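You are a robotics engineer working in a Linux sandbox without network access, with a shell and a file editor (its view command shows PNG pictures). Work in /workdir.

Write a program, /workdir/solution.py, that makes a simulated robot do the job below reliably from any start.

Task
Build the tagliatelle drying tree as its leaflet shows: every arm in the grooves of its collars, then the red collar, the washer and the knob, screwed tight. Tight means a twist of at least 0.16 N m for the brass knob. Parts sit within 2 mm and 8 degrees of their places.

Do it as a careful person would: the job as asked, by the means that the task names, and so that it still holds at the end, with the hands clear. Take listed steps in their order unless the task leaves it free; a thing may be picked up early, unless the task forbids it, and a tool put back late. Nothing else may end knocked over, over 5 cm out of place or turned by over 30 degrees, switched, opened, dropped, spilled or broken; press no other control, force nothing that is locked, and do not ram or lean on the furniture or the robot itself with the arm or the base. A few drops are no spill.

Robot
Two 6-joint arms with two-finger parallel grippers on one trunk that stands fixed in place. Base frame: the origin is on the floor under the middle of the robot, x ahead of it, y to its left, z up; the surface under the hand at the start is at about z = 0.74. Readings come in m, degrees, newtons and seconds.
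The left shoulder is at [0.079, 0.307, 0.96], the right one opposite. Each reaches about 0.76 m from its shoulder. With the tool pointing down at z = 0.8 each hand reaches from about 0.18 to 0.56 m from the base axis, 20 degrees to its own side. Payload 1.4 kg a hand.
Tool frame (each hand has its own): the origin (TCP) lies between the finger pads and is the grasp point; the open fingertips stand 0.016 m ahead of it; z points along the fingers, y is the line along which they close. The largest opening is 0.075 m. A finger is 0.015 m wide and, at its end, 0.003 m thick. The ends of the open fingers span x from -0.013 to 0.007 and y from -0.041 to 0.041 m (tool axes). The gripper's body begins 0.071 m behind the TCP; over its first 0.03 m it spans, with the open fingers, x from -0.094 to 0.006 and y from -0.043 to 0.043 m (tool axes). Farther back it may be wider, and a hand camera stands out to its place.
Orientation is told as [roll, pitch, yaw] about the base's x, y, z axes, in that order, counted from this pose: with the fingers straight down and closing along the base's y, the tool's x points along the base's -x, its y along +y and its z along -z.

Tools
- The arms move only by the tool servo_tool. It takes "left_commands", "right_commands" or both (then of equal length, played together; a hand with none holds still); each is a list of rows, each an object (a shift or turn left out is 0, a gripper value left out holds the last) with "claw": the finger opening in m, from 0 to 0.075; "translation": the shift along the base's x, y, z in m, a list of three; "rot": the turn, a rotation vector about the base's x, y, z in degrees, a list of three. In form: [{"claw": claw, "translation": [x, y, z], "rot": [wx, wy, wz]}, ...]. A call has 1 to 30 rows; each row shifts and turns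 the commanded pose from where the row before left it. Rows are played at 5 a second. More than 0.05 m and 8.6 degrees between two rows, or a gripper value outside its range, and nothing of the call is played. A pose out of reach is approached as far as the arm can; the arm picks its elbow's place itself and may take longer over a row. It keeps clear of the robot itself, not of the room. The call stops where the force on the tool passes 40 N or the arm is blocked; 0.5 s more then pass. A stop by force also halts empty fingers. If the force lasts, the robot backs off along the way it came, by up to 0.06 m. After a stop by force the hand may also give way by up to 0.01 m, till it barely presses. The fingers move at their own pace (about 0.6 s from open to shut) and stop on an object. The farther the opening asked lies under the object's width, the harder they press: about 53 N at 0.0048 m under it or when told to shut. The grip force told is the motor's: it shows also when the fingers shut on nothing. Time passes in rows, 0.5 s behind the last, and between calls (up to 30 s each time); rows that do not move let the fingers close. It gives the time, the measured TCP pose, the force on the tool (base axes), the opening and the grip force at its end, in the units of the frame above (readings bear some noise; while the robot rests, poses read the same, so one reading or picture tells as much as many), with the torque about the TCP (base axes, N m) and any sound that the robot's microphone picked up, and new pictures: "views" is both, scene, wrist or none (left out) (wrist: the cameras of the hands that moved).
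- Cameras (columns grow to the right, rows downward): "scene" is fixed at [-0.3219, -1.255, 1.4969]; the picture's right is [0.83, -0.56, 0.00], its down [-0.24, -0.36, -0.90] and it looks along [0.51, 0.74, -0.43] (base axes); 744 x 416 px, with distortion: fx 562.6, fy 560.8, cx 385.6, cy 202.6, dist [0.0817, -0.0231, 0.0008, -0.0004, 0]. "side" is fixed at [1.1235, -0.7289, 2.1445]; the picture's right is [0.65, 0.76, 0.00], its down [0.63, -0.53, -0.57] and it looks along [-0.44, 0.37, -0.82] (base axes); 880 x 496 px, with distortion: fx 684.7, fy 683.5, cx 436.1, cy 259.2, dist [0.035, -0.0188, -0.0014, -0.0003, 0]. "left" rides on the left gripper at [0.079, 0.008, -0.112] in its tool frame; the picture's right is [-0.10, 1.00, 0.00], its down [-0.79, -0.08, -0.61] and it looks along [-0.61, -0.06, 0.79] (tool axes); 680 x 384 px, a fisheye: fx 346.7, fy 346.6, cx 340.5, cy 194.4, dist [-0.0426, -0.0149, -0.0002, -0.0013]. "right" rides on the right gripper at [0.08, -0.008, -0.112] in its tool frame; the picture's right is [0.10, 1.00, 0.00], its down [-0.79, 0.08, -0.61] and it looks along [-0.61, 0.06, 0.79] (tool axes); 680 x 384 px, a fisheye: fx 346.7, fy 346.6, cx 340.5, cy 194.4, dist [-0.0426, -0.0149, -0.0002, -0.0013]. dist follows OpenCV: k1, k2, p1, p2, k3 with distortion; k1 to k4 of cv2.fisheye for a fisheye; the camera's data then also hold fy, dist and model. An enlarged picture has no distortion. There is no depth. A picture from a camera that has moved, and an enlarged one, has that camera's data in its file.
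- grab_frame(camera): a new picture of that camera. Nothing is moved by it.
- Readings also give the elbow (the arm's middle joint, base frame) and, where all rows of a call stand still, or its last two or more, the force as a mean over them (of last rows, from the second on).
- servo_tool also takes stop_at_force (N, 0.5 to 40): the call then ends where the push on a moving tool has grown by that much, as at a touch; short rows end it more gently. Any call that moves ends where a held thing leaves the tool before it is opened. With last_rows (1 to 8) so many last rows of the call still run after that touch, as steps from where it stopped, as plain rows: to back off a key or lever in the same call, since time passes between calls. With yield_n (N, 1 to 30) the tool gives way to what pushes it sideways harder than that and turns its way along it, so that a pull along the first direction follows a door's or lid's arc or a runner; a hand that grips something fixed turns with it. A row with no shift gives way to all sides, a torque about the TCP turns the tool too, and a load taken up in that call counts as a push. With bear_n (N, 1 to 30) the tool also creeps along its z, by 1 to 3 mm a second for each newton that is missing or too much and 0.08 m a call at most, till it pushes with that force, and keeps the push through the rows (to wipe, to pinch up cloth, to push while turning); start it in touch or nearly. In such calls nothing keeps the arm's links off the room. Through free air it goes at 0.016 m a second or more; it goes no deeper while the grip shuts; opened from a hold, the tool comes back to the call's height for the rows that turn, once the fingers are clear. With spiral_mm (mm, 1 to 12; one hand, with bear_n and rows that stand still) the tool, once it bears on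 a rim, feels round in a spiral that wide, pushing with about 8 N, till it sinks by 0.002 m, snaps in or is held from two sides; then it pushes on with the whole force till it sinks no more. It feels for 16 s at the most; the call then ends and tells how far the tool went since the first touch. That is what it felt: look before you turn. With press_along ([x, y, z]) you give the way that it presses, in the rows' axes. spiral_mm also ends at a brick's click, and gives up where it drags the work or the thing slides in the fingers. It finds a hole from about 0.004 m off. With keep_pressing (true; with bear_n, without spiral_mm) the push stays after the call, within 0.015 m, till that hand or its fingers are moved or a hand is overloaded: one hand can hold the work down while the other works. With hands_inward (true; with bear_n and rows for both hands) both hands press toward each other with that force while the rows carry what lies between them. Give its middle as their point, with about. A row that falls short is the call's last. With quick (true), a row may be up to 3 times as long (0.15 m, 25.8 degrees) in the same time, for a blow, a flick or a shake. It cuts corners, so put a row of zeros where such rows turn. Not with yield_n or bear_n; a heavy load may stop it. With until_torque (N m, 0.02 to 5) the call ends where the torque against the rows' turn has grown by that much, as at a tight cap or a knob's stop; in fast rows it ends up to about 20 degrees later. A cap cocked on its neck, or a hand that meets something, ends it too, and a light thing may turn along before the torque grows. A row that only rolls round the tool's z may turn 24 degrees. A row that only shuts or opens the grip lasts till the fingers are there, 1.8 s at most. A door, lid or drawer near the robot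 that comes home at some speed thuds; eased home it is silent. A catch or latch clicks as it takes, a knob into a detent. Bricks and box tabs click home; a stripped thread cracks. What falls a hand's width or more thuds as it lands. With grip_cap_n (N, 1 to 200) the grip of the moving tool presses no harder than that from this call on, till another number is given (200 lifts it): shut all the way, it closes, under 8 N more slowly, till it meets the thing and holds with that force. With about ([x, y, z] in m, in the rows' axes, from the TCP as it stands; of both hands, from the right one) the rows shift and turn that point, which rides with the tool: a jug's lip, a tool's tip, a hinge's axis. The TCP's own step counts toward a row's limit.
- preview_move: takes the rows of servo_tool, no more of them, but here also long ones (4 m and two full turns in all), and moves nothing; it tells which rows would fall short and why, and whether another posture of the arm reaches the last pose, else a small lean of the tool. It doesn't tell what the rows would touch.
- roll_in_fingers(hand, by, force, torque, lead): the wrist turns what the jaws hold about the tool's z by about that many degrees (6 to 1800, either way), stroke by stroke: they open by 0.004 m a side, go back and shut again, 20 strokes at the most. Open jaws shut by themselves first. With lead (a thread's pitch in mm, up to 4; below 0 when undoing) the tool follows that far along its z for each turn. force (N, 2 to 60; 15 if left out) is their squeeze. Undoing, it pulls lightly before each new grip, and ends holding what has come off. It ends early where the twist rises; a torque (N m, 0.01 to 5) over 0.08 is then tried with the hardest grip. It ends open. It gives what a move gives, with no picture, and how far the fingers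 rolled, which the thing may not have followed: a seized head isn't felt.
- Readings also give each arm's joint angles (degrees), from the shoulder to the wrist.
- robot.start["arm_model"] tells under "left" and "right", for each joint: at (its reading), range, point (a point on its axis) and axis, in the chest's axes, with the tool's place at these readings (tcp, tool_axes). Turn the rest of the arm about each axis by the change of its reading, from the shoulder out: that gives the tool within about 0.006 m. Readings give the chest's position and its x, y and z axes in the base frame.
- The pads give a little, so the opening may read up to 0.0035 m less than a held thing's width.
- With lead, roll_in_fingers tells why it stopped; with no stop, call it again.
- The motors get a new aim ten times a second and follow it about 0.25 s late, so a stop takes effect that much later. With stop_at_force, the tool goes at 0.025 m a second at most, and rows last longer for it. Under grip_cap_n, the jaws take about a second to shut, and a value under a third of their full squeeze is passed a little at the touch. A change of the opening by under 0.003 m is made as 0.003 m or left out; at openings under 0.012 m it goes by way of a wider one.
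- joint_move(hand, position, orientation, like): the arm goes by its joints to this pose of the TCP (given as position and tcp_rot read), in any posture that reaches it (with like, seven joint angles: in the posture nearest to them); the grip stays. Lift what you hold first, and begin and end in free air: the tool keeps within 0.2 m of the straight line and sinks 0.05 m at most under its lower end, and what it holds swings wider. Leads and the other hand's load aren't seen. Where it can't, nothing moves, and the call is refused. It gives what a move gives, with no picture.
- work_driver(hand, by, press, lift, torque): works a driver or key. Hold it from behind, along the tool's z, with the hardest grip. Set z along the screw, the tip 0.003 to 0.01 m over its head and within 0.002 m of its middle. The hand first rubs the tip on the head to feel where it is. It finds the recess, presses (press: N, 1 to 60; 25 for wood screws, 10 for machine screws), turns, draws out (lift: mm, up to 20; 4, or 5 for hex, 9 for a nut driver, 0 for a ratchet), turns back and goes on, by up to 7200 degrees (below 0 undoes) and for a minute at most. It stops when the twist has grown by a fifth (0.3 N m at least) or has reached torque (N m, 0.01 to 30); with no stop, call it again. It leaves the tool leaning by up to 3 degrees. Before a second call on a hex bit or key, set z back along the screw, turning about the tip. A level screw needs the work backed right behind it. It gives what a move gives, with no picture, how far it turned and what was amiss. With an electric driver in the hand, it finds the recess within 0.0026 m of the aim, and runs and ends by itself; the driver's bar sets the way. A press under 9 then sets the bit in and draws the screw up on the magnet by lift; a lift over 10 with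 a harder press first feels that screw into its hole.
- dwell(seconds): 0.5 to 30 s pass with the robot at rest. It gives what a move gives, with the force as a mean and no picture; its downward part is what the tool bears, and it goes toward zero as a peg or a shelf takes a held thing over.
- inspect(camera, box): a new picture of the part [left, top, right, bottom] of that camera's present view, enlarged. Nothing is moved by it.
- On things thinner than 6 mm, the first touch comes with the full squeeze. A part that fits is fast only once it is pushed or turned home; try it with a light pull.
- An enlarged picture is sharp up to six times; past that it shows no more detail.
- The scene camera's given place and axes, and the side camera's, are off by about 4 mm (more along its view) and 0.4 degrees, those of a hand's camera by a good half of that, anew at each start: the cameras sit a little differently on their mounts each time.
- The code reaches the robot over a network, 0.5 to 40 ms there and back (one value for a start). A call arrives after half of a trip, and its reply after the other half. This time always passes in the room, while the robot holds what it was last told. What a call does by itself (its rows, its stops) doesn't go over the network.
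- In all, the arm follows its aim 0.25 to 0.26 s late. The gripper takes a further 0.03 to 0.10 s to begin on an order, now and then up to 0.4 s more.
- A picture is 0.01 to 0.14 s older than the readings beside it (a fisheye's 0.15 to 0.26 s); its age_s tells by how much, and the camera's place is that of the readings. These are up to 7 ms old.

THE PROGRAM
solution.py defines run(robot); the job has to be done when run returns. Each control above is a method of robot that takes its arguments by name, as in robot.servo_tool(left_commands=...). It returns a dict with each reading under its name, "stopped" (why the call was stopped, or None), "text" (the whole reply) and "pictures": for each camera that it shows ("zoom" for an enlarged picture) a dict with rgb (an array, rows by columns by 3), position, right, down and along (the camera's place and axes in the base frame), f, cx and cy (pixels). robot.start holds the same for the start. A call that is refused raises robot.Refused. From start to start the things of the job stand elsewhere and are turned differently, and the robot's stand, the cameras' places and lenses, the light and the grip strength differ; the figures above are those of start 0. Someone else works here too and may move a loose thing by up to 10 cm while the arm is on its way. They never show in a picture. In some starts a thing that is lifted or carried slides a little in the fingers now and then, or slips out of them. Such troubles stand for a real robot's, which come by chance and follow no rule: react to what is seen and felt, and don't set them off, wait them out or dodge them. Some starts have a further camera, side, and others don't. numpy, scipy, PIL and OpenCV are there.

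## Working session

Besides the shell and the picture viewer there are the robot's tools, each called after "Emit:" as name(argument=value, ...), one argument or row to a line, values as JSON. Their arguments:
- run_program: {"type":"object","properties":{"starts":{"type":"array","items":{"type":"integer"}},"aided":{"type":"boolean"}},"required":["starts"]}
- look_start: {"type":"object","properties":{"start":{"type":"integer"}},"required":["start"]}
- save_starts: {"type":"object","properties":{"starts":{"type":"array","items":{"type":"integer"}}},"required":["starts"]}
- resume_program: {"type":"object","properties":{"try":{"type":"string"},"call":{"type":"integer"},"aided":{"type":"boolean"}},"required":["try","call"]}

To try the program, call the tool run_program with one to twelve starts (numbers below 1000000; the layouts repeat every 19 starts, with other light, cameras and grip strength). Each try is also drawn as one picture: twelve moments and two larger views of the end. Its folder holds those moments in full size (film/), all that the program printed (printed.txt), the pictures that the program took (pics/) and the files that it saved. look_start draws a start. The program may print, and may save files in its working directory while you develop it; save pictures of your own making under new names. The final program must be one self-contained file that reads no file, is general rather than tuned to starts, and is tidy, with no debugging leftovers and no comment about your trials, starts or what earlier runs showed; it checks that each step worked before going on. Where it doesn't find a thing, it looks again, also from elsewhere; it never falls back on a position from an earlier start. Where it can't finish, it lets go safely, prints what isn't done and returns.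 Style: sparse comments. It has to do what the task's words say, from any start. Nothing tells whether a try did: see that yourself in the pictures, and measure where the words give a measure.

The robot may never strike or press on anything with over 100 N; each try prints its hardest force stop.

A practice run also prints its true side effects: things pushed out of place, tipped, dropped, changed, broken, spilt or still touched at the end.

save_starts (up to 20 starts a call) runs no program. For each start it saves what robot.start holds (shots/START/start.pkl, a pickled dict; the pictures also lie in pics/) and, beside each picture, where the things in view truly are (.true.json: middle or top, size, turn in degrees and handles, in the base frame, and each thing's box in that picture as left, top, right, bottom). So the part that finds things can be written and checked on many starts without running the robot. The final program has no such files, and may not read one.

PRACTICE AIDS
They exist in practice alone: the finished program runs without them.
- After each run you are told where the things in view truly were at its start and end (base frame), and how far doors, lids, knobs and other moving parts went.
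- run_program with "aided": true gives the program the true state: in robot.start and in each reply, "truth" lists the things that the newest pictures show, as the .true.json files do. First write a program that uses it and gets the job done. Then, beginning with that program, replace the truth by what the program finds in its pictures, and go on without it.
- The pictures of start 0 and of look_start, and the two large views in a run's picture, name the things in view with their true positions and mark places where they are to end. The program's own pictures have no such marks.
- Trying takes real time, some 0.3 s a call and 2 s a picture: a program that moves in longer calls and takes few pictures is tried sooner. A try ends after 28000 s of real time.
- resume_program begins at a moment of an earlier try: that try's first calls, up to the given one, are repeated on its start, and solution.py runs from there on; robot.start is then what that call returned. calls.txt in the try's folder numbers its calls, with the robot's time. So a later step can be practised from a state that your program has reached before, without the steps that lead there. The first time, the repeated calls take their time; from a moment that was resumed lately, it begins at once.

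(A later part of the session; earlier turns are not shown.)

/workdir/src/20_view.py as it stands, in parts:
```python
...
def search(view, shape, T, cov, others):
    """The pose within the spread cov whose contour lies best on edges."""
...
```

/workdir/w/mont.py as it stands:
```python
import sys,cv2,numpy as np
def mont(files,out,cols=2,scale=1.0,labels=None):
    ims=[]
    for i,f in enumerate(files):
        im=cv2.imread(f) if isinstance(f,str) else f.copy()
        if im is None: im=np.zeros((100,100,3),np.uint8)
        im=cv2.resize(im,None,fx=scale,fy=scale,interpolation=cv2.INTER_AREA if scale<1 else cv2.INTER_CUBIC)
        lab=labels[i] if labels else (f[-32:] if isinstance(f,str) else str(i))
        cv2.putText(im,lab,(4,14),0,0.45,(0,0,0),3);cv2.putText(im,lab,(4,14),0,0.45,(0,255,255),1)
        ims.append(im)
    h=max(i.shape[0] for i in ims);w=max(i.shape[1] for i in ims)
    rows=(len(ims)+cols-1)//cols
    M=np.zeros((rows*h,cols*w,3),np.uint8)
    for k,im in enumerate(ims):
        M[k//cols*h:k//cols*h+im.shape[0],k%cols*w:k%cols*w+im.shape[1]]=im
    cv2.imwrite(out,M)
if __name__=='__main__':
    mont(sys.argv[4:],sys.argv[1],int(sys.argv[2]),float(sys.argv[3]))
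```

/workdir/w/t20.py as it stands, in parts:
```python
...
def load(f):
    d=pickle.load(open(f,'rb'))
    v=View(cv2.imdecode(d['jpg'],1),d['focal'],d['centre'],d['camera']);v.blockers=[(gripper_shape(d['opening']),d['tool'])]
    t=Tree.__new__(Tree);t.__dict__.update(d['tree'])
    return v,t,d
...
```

View /workdir/w/m.png

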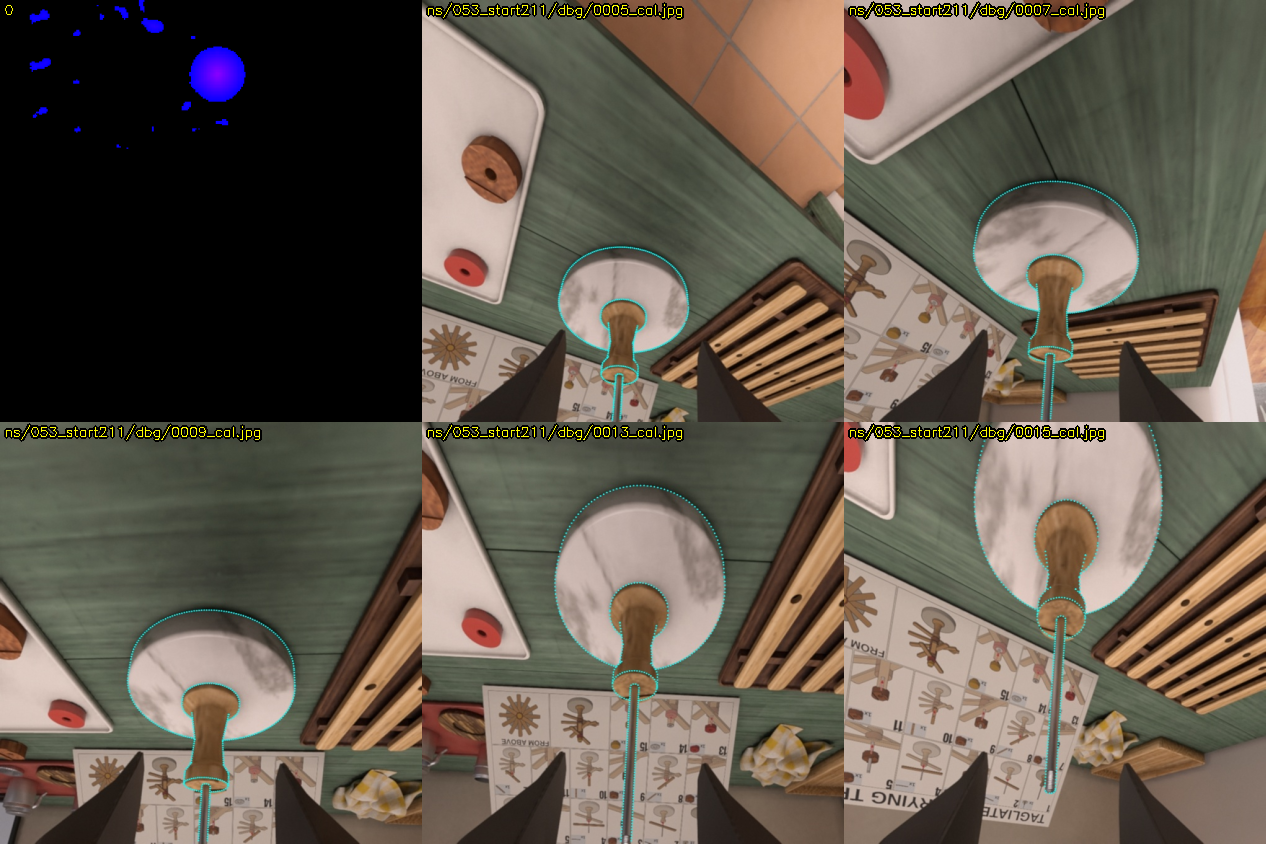

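```bash
cd /workdir && sed -n 380,425p runs/053_start211/log.txt | cut -c1-200; cat > solution.py <<'E'
import numpy as np
def run(robot):
    s=robot.start
    for k in ('time_s','right_position','right_tcp_rot','right_force','right_opening','right_grasp_force','right_joint angles','stopped'): print(k,s.get(k))
    robot.inspect(camera='right',box=[240,60,440,260])
    r=robot.grab_frame(camera='right')
    for t in r.get('truth') or []:
        if any(n in t['name'] for n in('washer','tray','knob')): print(t['name'],t['centre'],t['yaw'],t['tilt'])
    robot.grab_frame(camera='scene')
E
```

```text
525 1256s checkpoint add_part12
527 1262s survey t0.64 w0.66 k0.62
527 1262s grasp [ 2.1   0.   54.   46.    8.43]
529 1270s close 0.91 [ 1.46  0.38 -0.88 -0.49  0.1   0.11]
533 1277s gripped 0.0229 [ 0.91 -1.13 -1.17  0.02  0.06 -0.19]
535 1278s load 0.88 [ 0.46  0.21 -0.81 -0.02  0.13  0.41] tilt 0.7 open 0.0229
535 1278s checkpoint picked12
540 1296s load 0.79 [ 1.19  0.09 -0.14  0.15  0.28  0.1 ] tilt 1.6 open 0.0229
540 1296s   rod 0.77 0.66 [-2.01  0.4  -0.63] [0.64 0.31 0.84]
541 1296s   rod 0.71 0.90 [-1.81 -0.34 -2.78] [ 0.17 -0.91  0.82]
541 1296s side 0.90 depth -0.64 rise -0.22 hole [-1.05 -1.15 17.58]
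543 1301s load 0.78 [ 0.04  0.08 -0.01 -0.23 -0.05  0.32] tilt 1.5 open 0.0229
543 1301s   rod 0.74 0.61 [-1.57  0.11 -1.02] [0.59 0.32 0.84]
544 1301s   rod 0.70 0.90 [-1.89 -0.08 -2.61] [ 0.16 -0.88  0.79]
544 1301s side 0.91 depth -0.88 rise -0.16 hole [-1.58  0.4  16.06]
546 1303s load 0.73 [  0.28  -0.09 -12.8   -0.69  11.46   0.12] tilt 11.9 open 0.0229
546 1303s   rod 0.73 0.43 [-0.96 -0.81 -1.13] [0.1  0.38 0.74]
547 1303s   rod 0.73 0.59 [-1.8   0.2  -2.49] [-0.4  -0.28  0.  ]
547 1303s side 0.33 depth 8.09 rise 1.85 hole [  9.16   0.55 -14.02]
549 1310s glide [ 1.01  1.27 11.35  0.26 -0.83  0.24] [5.7 3.8 0.1]
551 1312s   [ heard: thud ]
554 1317s top 0.29 trunk 0.74 above 2.44 yaw 26.4 off -0.0 [ 0.26 -0.27  0.94 -0.38  1.57 -0.17] | TRUE red above -16 off ideal -28 tilt 0
557 1328s top 0.38 trunk 0.77 above 2.14 yaw 26.5 off -0.0 [ 0.13 -0.03  0.64  0.34  3.37 -0.02] | TRUE red above -16 off ideal -28 tilt 0
557 1328s checkpoint add_part12
560 1339s survey w0.69
560 1339s SETBACK there is no way to the washer at [ 0.52 -0.11  0.74]
564 1350s check tree 0.81 [-1.54  0.   -0.28] [('marble', [0.596, -0.029, 0.876], 0.74, -75.0, 0)]
564 1350s turn 0.73 0.72 -0.2
566 1355s survey t0.62 w0.67
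566 1355s grasp [13.69  0.   54.   46.   -4.44]
568 1374s close 0.91 [ 0.31  1.1  -1.42 -0.28 -0.02 -0.02]
572 1381s gripped 0.0 [ 4.51  1.06  2.58  0.19 -0.8  -0.1 ]
573 1382s SETBACK the washer was not gripped
581 1400s check tree 0.68 [-1.19 -0.54 -0.56] [('marble', [0.596, -0.029, 0.876], 0.74, -75.0, 0)]
581 1400s turn 0.74 0.73 -0.3
583 1404s survey t0.62
585 1409s survey t0.63 w0.83 k0.76
587 1415s survey t0.59 w0.85
587 1415s grasp [ 13.87 -20.    54.    46.    -4.44]
590 1435s close 0.93 [ 0.91 -0.16 -1.42 -0.19 -0.06  0.13]
592 1440s gripped 0.0 [ 3.42  1.14  2.73  0.25 -0.35  0.16]
593 1441s SETBACK the washer was not gripped
600 1457s check tree 0.68 [ 1.44  0.99 -0.39] [('marble', [0.598, -0.027, 0.876], 0.74, -76.0, 0)]
600 1457s turn 0.73 0.72 -0.6
602 1461s survey t0.61
604 1466s survey t0.63 w0.80 k0.78
```

Emit:
resume_program(
  try="052_start219",
  call=467,
  aided=true,
)

```text
start 219: the program ran to its end; ended at 975 s after 3 calls; force stops 0; side effects: none; picture: runs/054_start219/film.png
truly, at the start (base frame, m): marble tree foot middle [0.48, -0.012, 0.876], turned -96.0 degrees; drying arm middle [0.469, 0.373, 0.761], turned -1.0 degrees; drying arm middle [0.468, 0.325, 0.761], turned -1.0 degrees; drying arm middle [0.467, 0.277, 0.761], turned -1.0 degrees; drying arm middle [0.466, 0.229, 0.761], turned -1.0 degrees; drying arm middle [0.465, 0.181, 0.761], turned -1.0 degrees; drying arm middle [0.464, 0.133, 0.761], turned -1.0 degrees; grooved collar middle [0.618, -0.327, 0.751], turned -9.0 degrees; grooved collar middle [0.526, -0.366, 0.756], turned -42.0 degrees; grooved collar middle [0.459, -0.228, 0.756], turned -112.0 degrees; grooved collar middle [0.457, -0.295, 0.756], turned -17.0 degrees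; grooved collar middle [0.454, -0.363, 0.756], turned -62.0 degrees; red top collar middle [0.535, -0.214, 0.752], turned 45.0 degrees; wide washer middle [0.385, -0.293, 0.755], turned -92.0 degrees; brass knob middle [0.388, -0.234, 0.756], turned 97.0 degrees; collar tray middle [0.457, -0.295, 0.748], turned -92.0 degrees
truly, at the end (base frame, m): marble tree foot middle [0.48, -0.012, 0.876], turned -96.0 degrees; drying arm middle [0.481, -0.012, 0.981], turned 55.0 degrees; drying arm middle [0.481, -0.011, 0.957], turned 25.0 degrees; drying arm middle [0.481, -0.012, 0.933], turned -6.0 degrees; drying arm middle [0.481, -0.012, 0.909], turned -36.0 degrees; drying arm middle [0.481, -0.012, 0.886], turned -66.0 degrees; drying arm middle [0.48, -0.012, 0.862], turned -96.0 degrees; grooved collar middle [0.481, -0.012, 0.921], turned -22.0 degrees; grooved collar middle [0.481, -0.012, 0.969], turned 39.0 degrees; grooved collar middle [0.481, -0.012, 0.874], turned -81.0 degrees; grooved collar middle [0.48, -0.012, 0.898], turned -50.0 degrees; grooved collar middle [0.48, -0.012, 0.945], turned 10.0 degrees; red top collar middle [0.481, -0.012, 0.99], turned 55.0 degrees; wide washer middle [0.387, -0.293, 0.755], turned -92.0 degrees; brass knob middle [0.39, -0.234, 0.756], turned 97.0 degrees; collar tray middle [0.459, -0.295, 0.748], turned -92.0 degrees
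time_s 974.8
right_position [0.3823, -0.2919, 0.7636]
right_tcp_rot [1.8, -32.7, 0.5]
right_force [-0.2, 0.2, -3.3]
right_opening 0.047
right_grasp_force 0.1
right_joint angles [0.5, 19.0, 0.0, 145.5, -17.2, 88.2, 0.0]
stopped None
wide washer [0.387, -0.293, 0.755] -92.0 0
brass knob [0.39, -0.234, 0.756] 97.0 0
collar tray [0.459, -0.295, 0.748] -92.0 0
```

Emit:
resume_program(
  try="052_start219",
  call=468,
  aided=true,
)

```text
start 219: the program ran to its end; ended at 977 s after 3 calls; force stops 0; side effects: tree washer is still touched; picture: runs/055_start219/film.png
truly, at the start (base frame, m): marble tree foot middle [0.48, -0.012, 0.876], turned -96.0 degrees; drying arm middle [0.469, 0.373, 0.761], turned -1.0 degrees; drying arm middle [0.468, 0.325, 0.761], turned -1.0 degrees; drying arm middle [0.467, 0.277, 0.761], turned -1.0 degrees; drying arm middle [0.466, 0.229, 0.761], turned -1.0 degrees; drying arm middle [0.465, 0.181, 0.761], turned -1.0 degrees; drying arm middle [0.464, 0.133, 0.761], turned -1.0 degrees; grooved collar middle [0.618, -0.327, 0.751], turned -9.0 degrees; grooved collar middle [0.526, -0.366, 0.756], turned -42.0 degrees; grooved collar middle [0.459, -0.228, 0.756], turned -112.0 degrees; grooved collar middle [0.457, -0.295, 0.756], turned -17.0 degrees; grooved collar middle [0.454, -0.363, 0.756], turned -62.0 degrees; red top collar middle [0.535, -0.214, 0.752], turned 45.0 degrees; wide washer middle [0.385, -0.293, 0.755], turned -92.0 degrees; brass knob middle [0.388, -0.234, 0.756], turned 97.0 degrees; collar tray middle [0.457, -0.295, 0.748], turned -92.0 degrees
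truly, at the end (base frame, m): marble tree foot middle [0.48, -0.012, 0.876], turned -96.0 degrees; drying arm middle [0.481, -0.012, 0.981], turned 55.0 degrees; drying arm middle [0.481, -0.011, 0.957], turned 25.0 degrees; drying arm middle [0.481, -0.012, 0.933], turned -6.0 degrees; drying arm middle [0.481, -0.012, 0.909], turned -36.0 degrees; drying arm middle [0.481, -0.012, 0.886], turned -66.0 degrees; drying arm middle [0.48, -0.012, 0.862], turned -96.0 degrees; grooved collar middle [0.481, -0.012, 0.921], turned -22.0 degrees; grooved collar middle [0.481, -0.012, 0.969], turned 39.0 degrees; grooved collar middle [0.481, -0.012, 0.874], turned -81.0 degrees; grooved collar middle [0.48, -0.012, 0.898], turned -50.0 degrees; grooved collar middle [0.48, -0.012, 0.945], turned 10.0 degrees; red top collar middle [0.481, -0.012, 0.99], turned 55.0 degrees; wide washer middle [0.399, -0.287, 0.761], turned -156.0 degrees; brass knob middle [0.4, -0.248, 0.756], turned 100.0 degrees; collar tray middle [0.475, -0.311, 0.748], turned -87.0 degrees
time_s 977.0
right_position [0.3939, -0.2885, 0.7738]
right_tcp_rot [2.6, -35.7, 0.5]
right_force [0.0, 0.0, 0.0]
right_opening 0.0006
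right_grasp_force 58.4
right_joint angles [0.7, 17.8, 0.0, 145.3, -18.8, 87.5, 0.2]
stopped None
wide washer [0.399, -0.287, 0.761] -156.0 89
brass knob [0.4, -0.248, 0.756] 100.0 0
collar tray [0.475, -0.311, 0.748] -87.0 0
```

Emit:
resume_program(
  try="052_start219",
  call=470,
  aided=true,
)

```text
start 219: the program ran to its end; ended at 979 s after 3 calls; force stops 0; side effects: none; picture: runs/056_start219/film.png
truly, at the start (base frame, m): marble tree foot middle [0.48, -0.012, 0.876], turned -96.0 degrees; drying arm middle [0.469, 0.373, 0.761], turned -1.0 degrees; drying arm middle [0.468, 0.325, 0.761], turned -1.0 degrees; drying arm middle [0.467, 0.277, 0.761], turned -1.0 degrees; drying arm middle [0.466, 0.229, 0.761], turned -1.0 degrees; drying arm middle [0.465, 0.181, 0.761], turned -1.0 degrees; drying arm middle [0.464, 0.133, 0.761], turned -1.0 degrees; grooved collar middle [0.618, -0.327, 0.751], turned -9.0 degrees; grooved collar middle [0.526, -0.366, 0.756], turned -42.0 degrees; grooved collar middle [0.459, -0.228, 0.756], turned -112.0 degrees; grooved collar middle [0.457, -0.295, 0.756], turned -17.0 degrees; grooved collar middle [0.454, -0.363, 0.756], turned -62.0 degrees; red top collar middle [0.535, -0.214, 0.752], turned 45.0 degrees; wide washer middle [0.385, -0.293, 0.755], turned -92.0 degrees; brass knob middle [0.388, -0.234, 0.756], turned 97.0 degrees; collar tray middle [0.457, -0.295, 0.748], turned -92.0 degrees
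truly, at the end (base frame, m): marble tree foot middle [0.48, -0.012, 0.876], turned -96.0 degrees; drying arm middle [0.481, -0.012, 0.981], turned 55.0 degrees; drying arm middle [0.481, -0.011, 0.957], turned 25.0 degrees; drying arm middle [0.481, -0.012, 0.933], turned -6.0 degrees; drying arm middle [0.481, -0.012, 0.909], turned -36.0 degrees; drying arm middle [0.481, -0.012, 0.886], turned -66.0 degrees; drying arm middle [0.48, -0.012, 0.862], turned -96.0 degrees; grooved collar middle [0.481, -0.012, 0.921], turned -22.0 degrees; grooved collar middle [0.481, -0.012, 0.969], turned 39.0 degrees; grooved collar middle [0.481, -0.012, 0.874], turned -81.0 degrees; grooved collar middle [0.48, -0.012, 0.898], turned -50.0 degrees; grooved collar middle [0.48, -0.012, 0.945], turned 10.0 degrees; red top collar middle [0.481, -0.012, 0.99], turned 55.0 degrees; wide washer middle [0.395, -0.287, 0.756], turned -178.0 degrees; brass knob middle [0.4, -0.246, 0.756], turned 100.0 degrees; collar tray middle [0.475, -0.311, 0.748], turned -87.0 degrees
time_s 978.6
right_position [0.394, -0.2896, 0.7738]
right_tcp_rot [2.5, -35.7, 0.5]
right_force [-2.3, 0.4, 0.5]
right_opening 0.0461
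right_grasp_force 0.1
right_joint angles [0.6, 17.8, 0.0, 145.2, -18.7, 87.6, 0.1]
stopped None
wide washer [0.395, -0.287, 0.756] -178.0 90
brass knob [0.4, -0.246, 0.756] 100.0 0
collar tray [0.475, -0.311, 0.748] -87.0 0
```

```bash
cd /workdir && cp w/final_2.py solution.py; ls runs/054_start219/pics | tail -8; python3 w/mont.py w/m.png 2 0.8 $(ls runs/054_start219/pics/*_right.png | tail -1) $(ls runs/055_start219/pics/*_right.png | tail -1) $(ls runs/054_start219/pics/*_zoom.png | tail -1) $(ls runs/055_start219/pics/*_zoom.png | tail -1); python3 - <<'E'
import pickle,numpy as np
np.set_printoptions(precision=4,suppress=True,linewidth=200)
L=pickle.load(open('runs/053_start219/log.pkl','rb'))
for n,a,k,r in L:
    if 472<=n<=477 and 'right_position' in r: print(n,a,r['right_position'],r['right_tcp_rot'],r['right_force'],r['right_opening'],r['right_joint angles'])
E
```

```text
519_zoom.json
519_zoom.png
520_right.json
520_right.png
521_scene.json
521_scene.png
472 servo_tool [0.3646, -0.2936, 0.7919] [1.9, -31.2, 0.3] [0.6, 0.3, 3.1] 0.0456 [0.1, 9.7, 0.0, 146.6, -7.5, 88.0, -0.2]
474 servo_tool [0.3789, -0.2944, 0.7581] [1.4, -31.4, 0.6] [0.0, -0.8, 3.0] 0.0456 [0.3, 20.1, 0.0, 145.1, -16.6, 88.5, -0.3]
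475 servo_tool [0.3797, -0.2936, 0.7586] [1.5, -31.6, 0.6] [-0.5, -1.0, -1.4] 0.0456 [0.3, 20.1, 0.0, 145.1, -16.8, 88.4, -0.2]
476 servo_tool [0.3812, -0.2926, 0.7592] [1.6, -31.9, 0.7] [-1.6, -0.8, 0.1] 0.0229 [0.5, 20.1, 0.0, 145.1, -17.1, 88.3, -0.2]
477 servo_tool [0.3843, -0.2937, 0.7864] [1.2, -32.3, 0.7] [-1.1, -0.5, -4.6] 0.0229 [0.4, 14.0, 0.0, 143.5, -9.7, 88.7, -0.2]
```

View /workdir/w/m.png

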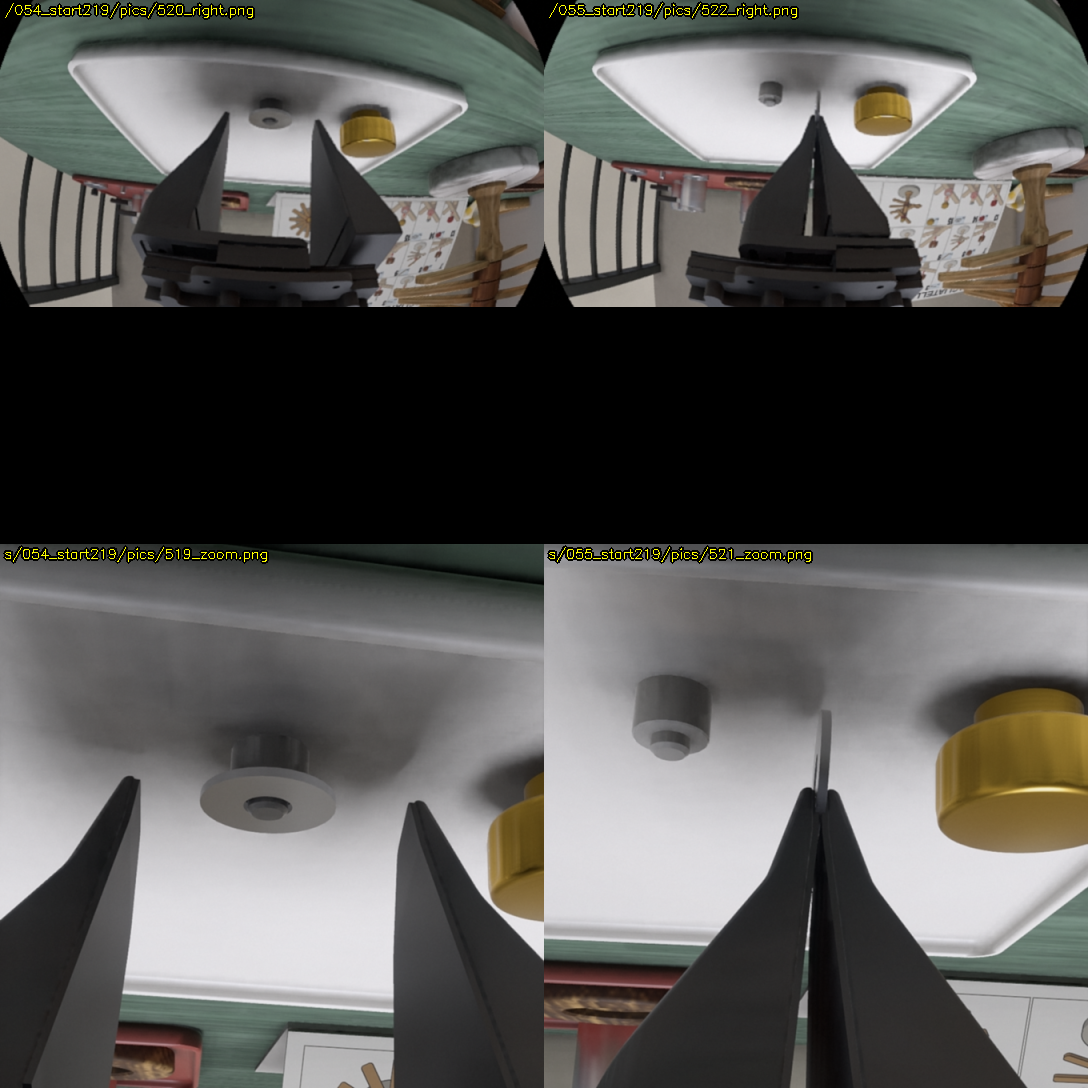

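```bash
cd /workdir && cat > solution.py <<'E'
import numpy as np
def run(robot):
    s=robot.start
    def show(s): print([s.get(k) for k in ('time_s','right_position','right_tcp_rot','right_force','right_moment','right_opening','right_joint angles','stopped')])
    show(s)
    print(s['text'][:600] if 'heard' in s['text'] or 'reach' in s['text'] else '')
    robot.grab_frame(camera='right')
    for i in range(2): show(robot.dwell(seconds=1.5))
E
```

```text
(no output)
```

Emit:
resume_program(
  try="052_start219",
  call=465,
)

```text
start 219: the program ran to its end; ended at 977 s after 3 calls; force stops 0; side effects: tree right is still touched; picture: runs/057_start219/film.png
truly, at the start (base frame, m): marble tree foot middle [0.48, -0.012, 0.876], turned -96.0 degrees; drying arm middle [0.469, 0.373, 0.761], turned -1.0 degrees; drying arm middle [0.468, 0.325, 0.761], turned -1.0 degrees; drying arm middle [0.467, 0.277, 0.761], turned -1.0 degrees; drying arm middle [0.466, 0.229, 0.761], turned -1.0 degrees; drying arm middle [0.465, 0.181, 0.761], turned -1.0 degrees; drying arm middle [0.464, 0.133, 0.761], turned -1.0 degrees; grooved collar middle [0.618, -0.327, 0.751], turned -9.0 degrees; grooved collar middle [0.526, -0.366, 0.756], turned -42.0 degrees; grooved collar middle [0.459, -0.228, 0.756], turned -112.0 degrees; grooved collar middle [0.457, -0.295, 0.756], turned -17.0 degrees; grooved collar middle [0.454, -0.363, 0.756], turned -62.0 degrees; red top collar middle [0.535, -0.214, 0.752], turned 45.0 degrees; wide washer middle [0.385, -0.293, 0.755], turned -92.0 degrees; brass knob middle [0.388, -0.234, 0.756], turned 97.0 degrees; collar tray middle [0.457, -0.295, 0.748], turned -92.0 degrees
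truly, at the end (base frame, m): marble tree foot middle [0.48, -0.012, 0.876], turned -96.0 degrees; drying arm middle [0.481, -0.012, 0.981], turned 55.0 degrees; drying arm middle [0.481, -0.011, 0.957], turned 25.0 degrees; drying arm middle [0.481, -0.012, 0.933], turned -6.0 degrees; drying arm middle [0.481, -0.012, 0.909], turned -36.0 degrees; drying arm middle [0.481, -0.012, 0.886], turned -66.0 degrees; drying arm middle [0.48, -0.012, 0.862], turned -96.0 degrees; grooved collar middle [0.481, -0.012, 0.921], turned -22.0 degrees; grooved collar middle [0.481, -0.012, 0.969], turned 39.0 degrees; grooved collar middle [0.481, -0.012, 0.874], turned -81.0 degrees; grooved collar middle [0.48, -0.012, 0.898], turned -50.0 degrees; grooved collar middle [0.48, -0.012, 0.945], turned 10.0 degrees; red top collar middle [0.481, -0.012, 0.99], turned 55.0 degrees; wide washer middle [0.385, -0.293, 0.755], turned -92.0 degrees; brass knob middle [0.389, -0.234, 0.756], turned 97.0 degrees; collar tray middle [0.457, -0.295, 0.748], turned -92.0 degrees
[972.5, [0.3715, -0.2927, 0.7561], [1.3, -30.6, 0.7], [-1.4, -0.7, 8.0], [-0.14, 0.11, 0.04], 0.047, [0.7, 19.8, 0.0, 146.2, -16.6, 88.7, 0.0], None]

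[974.6, [0.3716, -0.2927, 0.7561], [1.3, -30.7, 0.7], [-2.0, -1.1, 7.7], [-0.13, 0.12, 0.02], 0.047, [0.7, 19.8, 0.0, 146.2, -16.7, 88.7, 0.0], None]
[976.6, [0.3716, -0.2927, 0.756], [1.3, -30.7, 0.7], [-0.9, -0.1, 7.8], [-0.14, 0.07, 0.03], 0.047, [0.7, 19.8, 0.0, 146.3, -16.8, 88.7, 0.0], None]
```

Emit:
resume_program(
  try="052_start219",
  call=466,
)

```text
start 219: the program ran to its end; ended at 978 s after 3 calls; force stops 0; side effects: tree right is still touched; picture: runs/058_start219/film.png
truly, at the start (base frame, m): marble tree foot middle [0.48, -0.012, 0.876], turned -96.0 degrees; drying arm middle [0.469, 0.373, 0.761], turned -1.0 degrees; drying arm middle [0.468, 0.325, 0.761], turned -1.0 degrees; drying arm middle [0.467, 0.277, 0.761], turned -1.0 degrees; drying arm middle [0.466, 0.229, 0.761], turned -1.0 degrees; drying arm middle [0.465, 0.181, 0.761], turned -1.0 degrees; drying arm middle [0.464, 0.133, 0.761], turned -1.0 degrees; grooved collar middle [0.618, -0.327, 0.751], turned -9.0 degrees; grooved collar middle [0.526, -0.366, 0.756], turned -42.0 degrees; grooved collar middle [0.459, -0.228, 0.756], turned -112.0 degrees; grooved collar middle [0.457, -0.295, 0.756], turned -17.0 degrees; grooved collar middle [0.454, -0.363, 0.756], turned -62.0 degrees; red top collar middle [0.535, -0.214, 0.752], turned 45.0 degrees; wide washer middle [0.385, -0.293, 0.755], turned -92.0 degrees; brass knob middle [0.388, -0.234, 0.756], turned 97.0 degrees; collar tray middle [0.457, -0.295, 0.748], turned -92.0 degrees
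truly, at the end (base frame, m): marble tree foot middle [0.48, -0.012, 0.876], turned -96.0 degrees; drying arm middle [0.481, -0.012, 0.981], turned 55.0 degrees; drying arm middle [0.481, -0.011, 0.957], turned 25.0 degrees; drying arm middle [0.481, -0.012, 0.933], turned -6.0 degrees; drying arm middle [0.481, -0.012, 0.909], turned -36.0 degrees; drying arm middle [0.481, -0.012, 0.886], turned -66.0 degrees; drying arm middle [0.48, -0.012, 0.862], turned -96.0 degrees; grooved collar middle [0.481, -0.012, 0.921], turned -22.0 degrees; grooved collar middle [0.481, -0.012, 0.969], turned 39.0 degrees; grooved collar middle [0.481, -0.012, 0.874], turned -81.0 degrees; grooved collar middle [0.48, -0.012, 0.898], turned -50.0 degrees; grooved collar middle [0.48, -0.012, 0.945], turned 10.0 degrees; red top collar middle [0.481, -0.012, 0.99], turned 55.0 degrees; wide washer middle [0.387, -0.293, 0.755], turned -92.0 degrees; brass knob middle [0.39, -0.234, 0.756], turned 97.0 degrees; collar tray middle [0.459, -0.295, 0.748], turned -92.0 degrees
[973.7, [0.3754, -0.2931, 0.7561], [1.1, -30.9, 0.7], [-4.9, -0.6, 5.1], [-0.03, 0.08, 0.05], 0.047, [0.7, 20.2, 0.0, 145.6, -16.7, 88.9, 0.0], None]

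[975.7, [0.3755, -0.293, 0.7562], [1.1, -30.9, 0.7], [-5.3, -1.0, 4.7], [-0.02, 0.1, 0.03], 0.047, [0.7, 20.2, 0.0, 145.5, -16.7, 88.9, 0.0], None]
[977.8, [0.3757, -0.293, 0.7562], [1.1, -30.9, 0.7], [-3.9, 0.0, 4.8], [-0.02, 0.05, 0.04], 0.047, [0.7, 20.3, 0.0, 145.5, -16.7, 88.9, 0.0], None]
```

Emit:
resume_program(
  try="052_start219",
  call=467,
)

```text
start 219: the program ran to its end; ended at 979 s after 3 calls; force stops 0; side effects: none; picture: runs/059_start219/film.png
truly, at the start (base frame, m): marble tree foot middle [0.48, -0.012, 0.876], turned -96.0 degrees; drying arm middle [0.469, 0.373, 0.761], turned -1.0 degrees; drying arm middle [0.468, 0.325, 0.761], turned -1.0 degrees; drying arm middle [0.467, 0.277, 0.761], turned -1.0 degrees; drying arm middle [0.466, 0.229, 0.761], turned -1.0 degrees; drying arm middle [0.465, 0.181, 0.761], turned -1.0 degrees; drying arm middle [0.464, 0.133, 0.761], turned -1.0 degrees; grooved collar middle [0.618, -0.327, 0.751], turned -9.0 degrees; grooved collar middle [0.526, -0.366, 0.756], turned -42.0 degrees; grooved collar middle [0.459, -0.228, 0.756], turned -112.0 degrees; grooved collar middle [0.457, -0.295, 0.756], turned -17.0 degrees; grooved collar middle [0.454, -0.363, 0.756], turned -62.0 degrees; red top collar middle [0.535, -0.214, 0.752], turned 45.0 degrees; wide washer middle [0.385, -0.293, 0.755], turned -92.0 degrees; brass knob middle [0.388, -0.234, 0.756], turned 97.0 degrees; collar tray middle [0.457, -0.295, 0.748], turned -92.0 degrees
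truly, at the end (base frame, m): marble tree foot middle [0.48, -0.012, 0.876], turned -96.0 degrees; drying arm middle [0.481, -0.012, 0.981], turned 55.0 degrees; drying arm middle [0.481, -0.011, 0.957], turned 25.0 degrees; drying arm middle [0.481, -0.012, 0.933], turned -6.0 degrees; drying arm middle [0.481, -0.012, 0.909], turned -36.0 degrees; drying arm middle [0.481, -0.012, 0.886], turned -66.0 degrees; drying arm middle [0.48, -0.012, 0.862], turned -96.0 degrees; grooved collar middle [0.481, -0.012, 0.921], turned -22.0 degrees; grooved collar middle [0.481, -0.012, 0.969], turned 39.0 degrees; grooved collar middle [0.481, -0.012, 0.874], turned -81.0 degrees; grooved collar middle [0.48, -0.012, 0.898], turned -50.0 degrees; grooved collar middle [0.48, -0.012, 0.945], turned 10.0 degrees; red top collar middle [0.481, -0.012, 0.99], turned 55.0 degrees; wide washer middle [0.387, -0.293, 0.755], turned -92.0 degrees; brass knob middle [0.39, -0.234, 0.756], turned 97.0 degrees; collar tray middle [0.459, -0.295, 0.748], turned -92.0 degrees
[974.8, [0.3823, -0.2919, 0.7636], [1.8, -32.7, 0.5], [-0.2, 0.2, -3.3], [-0.06, 0.1, 0.01], 0.047, [0.5, 19.0, 0.0, 145.5, -17.2, 88.2, 0.0], None]

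[976.9, [0.3826, -0.2918, 0.7639], [1.8, -32.8, 0.5], [-0.7, -0.2, -3.4], [-0.06, 0.1, -0.01], 0.047, [0.5, 19.0, 0.0, 145.4, -17.2, 88.2, 0.0], None]
[978.9, [0.3829, -0.2916, 0.7643], [1.8, -32.8, 0.5], [-0.7, -1.7, -2.5], [-0.07, 0.13, -0.02], 0.047, [0.5, 19.0, 0.0, 145.4, -17.2, 88.2, 0.0], None]
```

```bash
cd /workdir && cp w/final_2.py solution.py; cat src/64_stack.py
```

```text
    # ------------------------------------------------------------ stacking

    def holding(self, hand, place, yaw):
        return upright(place, yaw) @ inverse(hand.load[1])

    def facing_yaw(self, hand, place):
        """The held part's turn when the hand points at a place from the shoulder."""
        return yaw_of(hand.tool @ hand.load[1]) - heading_of(hand.tool) + hand.radial(place)

    def nearest_yaw(self, hand, place, wanted, swing=np.pi):
        """The turn of the held part nearest to the wanted one that the hand can give it at a place."""
        middle = self.facing_yaw(hand, place)
        for away in np.linspace(np.clip(wrap(wanted - middle), -swing, swing), 0, 19):
            if hand.reaches(self.holding(hand, place, middle + away)):
                return middle + away
        raise Setback(f"the {hand.side} hand cannot reach the rod")

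    def hover(self, hand, yaw):
        """Holds the part over the rod's tip, and stands the other hand where it sees both from the side."""
        tip, watcher = self.tree.tip, hand.other
        self.park(watcher)
        hand.travel(self.holding(hand, tip + UP * 20 * MM, yaw), self.obstacles())
        for swing, lean in product((15, 0), (43, 50)):
            heading = watcher.radial(tip) - np.sign(watcher.shoulder[1]) * swing * DEG
            target = watcher.standpoint(tip + UP * 0.11 - flat(heading) * 0.2, heading, lean * DEG, self.obstacles())
            if target is not None:
                return watcher.travel(target, self.obstacles(), 0.075)

    def sight_hole(self, hand):
        """Where the rod's tip and the held part's hole are. The other hand's picture settles depth and height."""
        tree, kind, gripper = self.tree, hand.load[0], gripper_shape(hand.opening)
        view = self.look_at_load(hand, around(tree.tip, 28 * MM, -70 * MM, 0))
        T = self.feel_load(hand, view)
        tip, _ = tree.sight_tip(view, [(kind.shape, T)])
        snap('tip', view, [(kind.shape, T), (ROD, pose(tip))])  # dev
        side = hand.other.look(around(tree.tip, 45 * MM, -55 * MM, 35 * MM))
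        side_tip, shows = tree.sight_tip(side, [(kind.shape, T), (gripper, hand.tool)])
        if not shows:
            raise Setback("the tree is not where it was")
        shift, ray, side_ray = side_tip - tip, unit(tip - view.eye), unit(tip - side.eye)
        cov = spread(0.3, 0.3, 0.3, 1.5) + along(ray, 2.5 * MM)
        fingers = fit(side, gripper, shifted(hand.tool, shift), cov, [(kind.shape, shifted(T, shift))]).T
        shape = ARM_HOLE if kind is ARM else kind.shape
        seen = fit_widely(side, shape, shifted(T, shift), cov, [(gripper, fingers)], tries=3)
        depth, rise, _ = np.linalg.solve(np.c_[ray, UP, side_ray], seen.T[:3, 3] - shift - T[:3, 3])
        snap('side', side, [(shape, seen.T), (ROD, pose(tip + shift)), (gripper, fingers)])  # dev
        say(f'side {seen.support:.2f} depth {depth * 1e3:.2f} rise {rise * 1e3:.2f} hole', (T[:3, 3] - tip + ray * depth + UP * rise) @ turn(UP * heading_of(hand.tool)) * 1e3)  # dev
        return tip - (ray * depth + UP * rise) * (seen.support > 0.55), T[:3, 3]

    def line_up(self, hand, yaw, aside):
        """Brings the held part's hole over the rod's tip. Returns the shoulder's turn down to the tip."""
        tip, kind, aside = self.tree.tip, hand.load[0], flat(heading_of(hand.tool)) * aside
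        q = hand.path([self.holding(hand, tip + aside - UP * 2 * MM, yaw)])[0]
        hand.follow(np.linspace(hand.joints, q - [0, 2.0 * DEG, 0, 0, 0, 0], 7)[1:], rest=3)
        for _ in range(5):
            tip, _ = self.sight_hole(hand)
            step = hand.offset(hand.load[1][:3, 3], tip + aside)
            off = np.abs(step) * [0, 0, 0, 1, 1, 0] > (0.25 if kind in (COLLAR, RED) else 0.16) * DEG
            if not off.any():
                break
            hand.nudge(step, off)
        return step[1]

    def thread(self, hand):
        """Lowers the held part onto the rod by the shoulder alone, which keeps its line."""
        tree = self.tree
        yaw = self.nearest_yaw(hand, tree.tip + UP * 20 * MM, tree.wanted(), 20 * DEG * (hand.load[0] is not WASHER))
        self.hover(hand, yaw)
        for aside in ASIDES:
            for angle in (self.line_up(hand, yaw, aside) + 0.9 * DEG, 0.7 * DEG):
                hand.lower_shoulder(angle)
                tip, hole = self.sight_hole(hand)
                if hole[2] < tip[2] - 3 * MM and length((hole - tip)[:2]) < 7 * MM:
                    tree.newest = hand.tool @ hand.load[1]
                    return self.park(hand.other)
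            hand.lower_shoulder(-2.4 * DEG)
        raise Setback(f"the {hand.load[0].name} did not go onto the rod")

    def glide(self, hand, *stations, speed=0.05):
        """Takes the held part along and round the rod, through pairs of height and yaw."""
        T = hand.tool @ hand.load[1]
        now, poses = np.array([T[2, 3], stations[0][1] - wrap(stations[0][1] - yaw_of(T), 2 * np.pi)]), []
        for station in np.array(stations):
            count = int(length((station - now) * [1, 0.1]) / (0.2 * speed)) + 1
            steps = np.linspace(now, station, count + 1)[1:]
            poses += [self.holding(hand, [*self.tree.place[:2], z], yaw) for z, yaw in steps]
            now = station
        hand.follow(hand.path(poses), rest=2, free=False)
        self.tree.newest = upright(self.tree.seat, yaw_of(hand.tool @ hand.load[1]))
        say('glide', mmdeg(gap(hand.tool @ hand.load[1], poses[-1] @ hand.load[1])), hand.force)  # dev

    def least_lean(self):
        """The lean at which the rod misses the gripper's body while a collar is held at its seat."""
        above = ROD_TIP - self.tree.height(self.tree.level) - COLLAR.grip[2]
        return min(np.arccos(min(63 * MM / above, 1)), 57 * DEG) if above > 0 else 0

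    def lean_back(self, hand, angle):
        """Pivots the fingers on a collar that the rod holds upright."""
        kind, start, T = hand.load[0], hand.tool, hand.tool @ hand.load[1]
        middle = pose(apply(T, [0, 0, 14 * MM]))
        pivoted = lambda angle: middle @ pose(axes=turn(-start[:3, 1] * angle)) @ inverse(middle) @ start
        path = hand.path(map(pivoted, [*np.linspace(0, angle + 3 * DEG, 8)[1:], angle + 3 * DEG, angle]))
        hand.fingers(0, 5)
        hand.follow(path, rest=2, free=False)
        hand.fingers(0, kind.squeeze)
        hand.load = (kind, inverse(hand.tool) @ T)
        self.feel_load(hand, self.look_at_load(hand))

    def lower(self, hand, slack):
        """Turns the held part toward its groove, rocks it into the groove if it gets there, and lets go.

        An arm that does not get there is left where the other hand can take it.
        """
        tree, kind = self.tree, hand.load[0]
        seat, wanted = tree.seat, tree.wanted()
        for _ in range(2):
            short = self.least_lean() - np.arccos(-hand.load[1][2, 2])
            if kind is COLLAR and short > DEG:
                self.glide(hand, (tree.tip[2] - 70 * MM, yaw_of(hand.tool @ hand.load[1])))
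                self.lean_back(hand, short + 2.5 * DEG)
        now = yaw_of(hand.tool @ hand.load[1])
        if kind is WASHER:
            self.glide(hand, (seat[2] + 5 * MM, now), speed=0.025)
            return self.let_go(hand)
        pause = seat + UP * 9 * MM
        yaw = self.nearest_yaw(hand, pause, wanted)
        if kind is ARM and abs(wrap(yaw - wanted)) > slack:
            mine, others = hand.radial(seat), hand.other.radial(seat)
            yaw = self.nearest_yaw(hand, pause, others + np.clip(mine - others, -42 * DEG, 42 * DEG))
        self.glide(hand, (pause[2], yaw - wrap(yaw - now, 2 * np.pi)), (pause[2], yaw))
        view = self.look_at_load(hand, around(seat, 40 * MM, -60 * MM, 0))
        trunk = tree.sight(view, [(kind.shape, self.feel_load(hand, view))])
        bottom = seat[2] + np.clip(apply(trunk.T, seat - tree.place)[2] - seat[2], -3 * MM, 3 * MM)
        say('bottom', (bottom - seat[2]) * 1e3, f'{trunk.support:.2f} short {wrap(yaw - wanted) / DEG:.1f}')  # dev
        if abs(wrap(yaw - wanted)) <= slack:
            turns = [yaw + angle * DEG for angle in (0, 3, -3, 1.5, 0)]
            turns = [a for a in turns if hand.reaches(self.holding(hand, seat, a))] or [yaw]
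            self.glide(hand, *[(bottom - 3.5 * MM, a) for a in turns], speed=0.02)
        else:
            self.glide(hand, (bottom + GROOVE_DEPTH - 1.5 * MM, yaw), speed=0.02)
        self.let_go(hand)

    def take_on_rod(self):
        """Grips the newest part again with the hand that can turn it farthest toward its groove."""
        tree, options = self.tree, []
        kind, place, cloud = STEPS[tree.level], tree.newest[:3, 3], tree.cloud()
        below = cloud[cloud[:, 2] < tree.seat[2] - 2 * MM]
        leans = [max(lean * DEG, self.least_lean() * (kind is COLLAR)) for lean in (45, 55, 62)]
        for hand, lean in product(self.hands, leans):
            radial = hand.radial(place)
            if kind is ARM:
                heading = radial + wrap(yaw_of(tree.newest) - radial)
                twist = radial + wrap(tree.wanted() - radial) - heading
            else:
                twist = wrap(tree.wanted() - yaw_of(tree.newest))
                heading = radial + np.clip(-twist / 2, -0.6, 0.6)
            tools = [grip_pose(kind, place + UP * 9 * MM, heading + angle, lean) for angle in np.linspace(0, twist, 10)]
            roomy = lambda T: hand.clearance(shifted(T, -UP * 9 * MM), below, kind.width + 0.02) > 3 * MM
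            good = np.cumprod([hand.reaches(T) and roomy(T) for T in tools]).sum()
            if good and hand.reaches(backed_off(tools[0], 25 * MM, 10 * MM)):
                cost = abs(twist) * (10 - good) / 9 + 0.01 * (abs(wrap(heading + twist - radial)) + 2 * lean)
                options.append((cost, heading, lean, hand))
        if not options:
            raise Setback(f"the {kind.name} cannot be reached on the rod")
        _, heading, lean, hand = min(options, key=lambda option: option[0])
        say('regrip', hand.side, heading / DEG, lean / DEG, _ / DEG)  # dev
        self.park(hand.other)
        self.grip_on_rod(hand, kind, heading, lean)
        return hand

    def seen_shift(self, view, others=()):
        """How far the top of the tree shows from where it is thought to be."""
        tree = self.tree
        trunk = tree.sight(view, others)
        say(f'seen shift {trunk.support:.2f}', (apply(trunk.T, tree.seat - tree.place) - tree.seat) * 1e3)  # dev
        snap('shift', view, [(PLAIN_FOOT, trunk.T)])  # dev
        return np.clip(apply(trunk.T, tree.seat - tree.place) - tree.seat, -6 * MM, 6 * MM) * (trunk.support > 0.35)

    def grip_on_rod(self, hand, kind, heading, lean):
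        T = self.tree.newest
        tool = grip_pose(kind, T[:3, 3], heading, lean)
        tool = shifted(tool, apply(tipping(T), tool[:3, 3]) - tool[:3, 3])
        hand.travel(backed_off(tool, 25 * MM, 19 * MM), self.obstacles(), kind.width + 0.02)
        shift = self.seen_shift(hand.look(around(T[:3, 3], 60 * MM, -60 * MM, 35 * MM)), [(kind.shape, T)])
        hand.move(backed_off(shifted(tool, shift), 0, 8 * MM), shifted(tool, shift), speed=0.04, rest=2)
        hand.fingers(0, kind.squeeze)
        say('regripped', shift * 1e3, hand.opening, mmdeg(gap(hand.tool, shifted(tool, shift))))  # dev
        hand.load = (kind, inverse(hand.tool) @ shifted(T, shift))
        if not hand.holds(kind):
            raise Setback(f"the {kind.name} was not gripped on the rod")
        if tilt_of(T) > 5 * DEG:
            self.feel_load(hand, self.look_at_load(hand))

    def watch_top(self, hand):
        """A picture of the tree's top from the side of its highest arm."""
        tree = self.tree
        poses = [T for kind, T in [*tree.parts(), (STEPS[tree.level], tree.newest)] if kind is ARM and T is not None]
        radial = hand.radial(tree.place)
        hidden = lambda heading: max(40 * DEG - abs(wrap(heading - yaw_of(poses[-1]))), 0) if poses else 0
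        headings = radial + np.arange(-45, 46, 15) * DEG
        for heading in sorted(headings, key=lambda h: hidden(h) + 0.2 * abs(h - heading_of(hand.tool))):
            target = hand.standpoint(tree.seat + (UP * 50 - flat(heading) * 45) * MM, heading, 45 * DEG, tree.cloud())
            if target is not None:
                hand.travel(target, self.obstacles(), 0.075)
                break
        return hand.look(around(tree.seat, 0.09 if STEPS[tree.level] is ARM else 0.06, -0.07, 0.04))

    def check_top(self, first):
        """Whether the next part sits in its place. If one hand does not see it on the rod, the other one looks."""
        tree, guess = self.tree, self.tree.newest
        for hand in (first, first.other):
            tree.newest = guess
            self.park(hand.other)
            seated = self.sight_top(self.watch_top(hand))
            if tree.newest is not None:
                return seated and STEPS[tree.level] is not KNOB
        return False

    def sight_top(self, view):
        """Looks for the next part on the rod and notes its pose. Returns whether it sits in its place."""
        tree, kind = self.tree, STEPS[self.tree.level]
        guess = upright(tree.seat + UP * 7 * MM * (kind is KNOB), tree.wanted()) if tree.newest is None else tree.newest
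        rise = guess[2, 3] - tree.seat[2] if kind is KNOB else 1.5 * MM
        trunk = tree.sight(view, [(kind.shape, guess)])
        if trunk.support < 0.4:
            raise Setback("the tree is not where it was")
        guess = trunk.T @ upright(UP * (tree.height(tree.level) + rise), yaw_of(guess))
        others, cov = tree.shapes(trunk.T), spread(0.5, 0.7, 2.5, 2)
        seen = fit_part(view, kind, guess, cov, others)
        if seen.support < 0.7 and kind is not KNOB:
            tipped = fit_part(view, kind, shifted(guess, UP * 2 * MM), spread(0.7, 5, 8, 3), others)
            seen = tipped if tipped.support > max(seen.support + 0.1, 0.68) else seen
        above = (inverse(trunk.T) @ seen.T)[2, 3] - tree.height(tree.level)
        off = wrap(yaw_of(seen.T) - tree.wanted()) * (kind is not WASHER)
        snap('top', view, [(kind.shape, seen.T), (PLAIN_FOOT, trunk.T)])  # dev
        say(f'top {seen.support:.2f} trunk {trunk.support:.2f} above {above * 1e3:.2f} yaw {wrap(yaw_of(seen.T)) / DEG:.1f} off {off / DEG:.1f}', mmdeg(gap(seen.T, guess)), true_top(tree))  # dev
        crept = (apply(trunk.T, tree.seat - tree.place) - tree.seat) * [1, 1, 0]
        if length(crept) > 2.5 * MM:
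            tree.place = tree.place + 0.7 * crept
        axes = (tipping(seen.T) @ upright(UP, yaw_of(seen.T)))[:3, :3]
        tree.newest = pose(tree.seat + UP * max(above, 0), axes) if seen.support > 0.55 else None
        return tree.newest is not None and above < 1.5 * MM and abs(off) < 4.5 * DEG and tilt_of(seen.T) < 5 * DEG

    def add_part(self):
        tree, kind = self.tree, STEPS[self.tree.level]
        if tree.yaw is None:
            self.find_groove(self.left)
        if tree.newest is None:
            hand = self.fetch(kind)
            checkpoint(self, f'picked{tree.level}')  # dev
            self.thread(hand)
            self.lower(hand, 2 * DEG)
        else:
            hand = self.take_on_rod()
            self.lower(hand, 5 * DEG)
        if self.check_top(hand):
            tree.accept()
            self.failed = []
```

```bash
cd /workdir && python3 - <<'E'
import glob,re,numpy as np
np.set_printoptions(precision=1,suppress=True,linewidth=200)
rows={}
for f in sorted(glob.glob('runs/0[3-5]*/log.txt')):
    for l in open(f):
        m=re.search(r'gripped ([\d.]+) \[(.*)\]',l)
        if m:
            o=float(m[1]);v=np.array(m[2].split(),float)
            k='washer' if 0.0226<o<0.023 else 'arm' if 0.02<o<0.025 else 'collar' if o>0.038 else 'knob' if o>0.03 else 'other'
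            rows.setdefault(k,[]).append(v)
for k,v in rows.items():
    v=np.array(v);h=np.hypot(v[:,0],v[:,1])
    print(k,len(v),'h',np.percentile(h,[50,90,99,100]),'z',np.percentile(v[:,2],[0,1,10,50,90,99,100]))
E
ls shots | tr '\n' ' '; ls runs/052_start211/pics | head -20; du -sh runs
```

```text
knob 83 h [1.2 2.4 5.3 6.8] z [-3.1 -3.  -1.8 -0.4  0.8  2.4  3.3]
arm 346 h [1.1 2.5 4.6 8.1] z [-3.9 -2.8 -1.7 -0.4  1.   2.5  4.8]
collar 412 h [1.1 2.5 4.8 7.9] z [-4.7 -3.9 -2.  -0.2  1.9  4.2  7.8]
other 19 h [ 2.9  7.7 10.9 11.5] z [ 0.1  0.4  1.8  2.6  6.6 10.9 11.2]
washer 141 h [1.  2.  4.3 5.1] z [-3.5 -2.9 -1.3  0.2  1.3  2.1  3.3]
0 1 10 11 12 13 14 15 16 17 18 2 3 4 5 6 7 8 9 000_left.json
000_left.png
000_right.json
000_right.png
000_scene.json
000_scene.png
000_side.json
000_side.png
003_zoom.json
003_zoom.png
006_zoom.json
006_zoom.png
008_zoom.json
008_zoom.png
011_zoom.json
011_zoom.png
013_zoom.json
013_zoom.png
016_zoom.json
016_zoom.png
26G	runs
```

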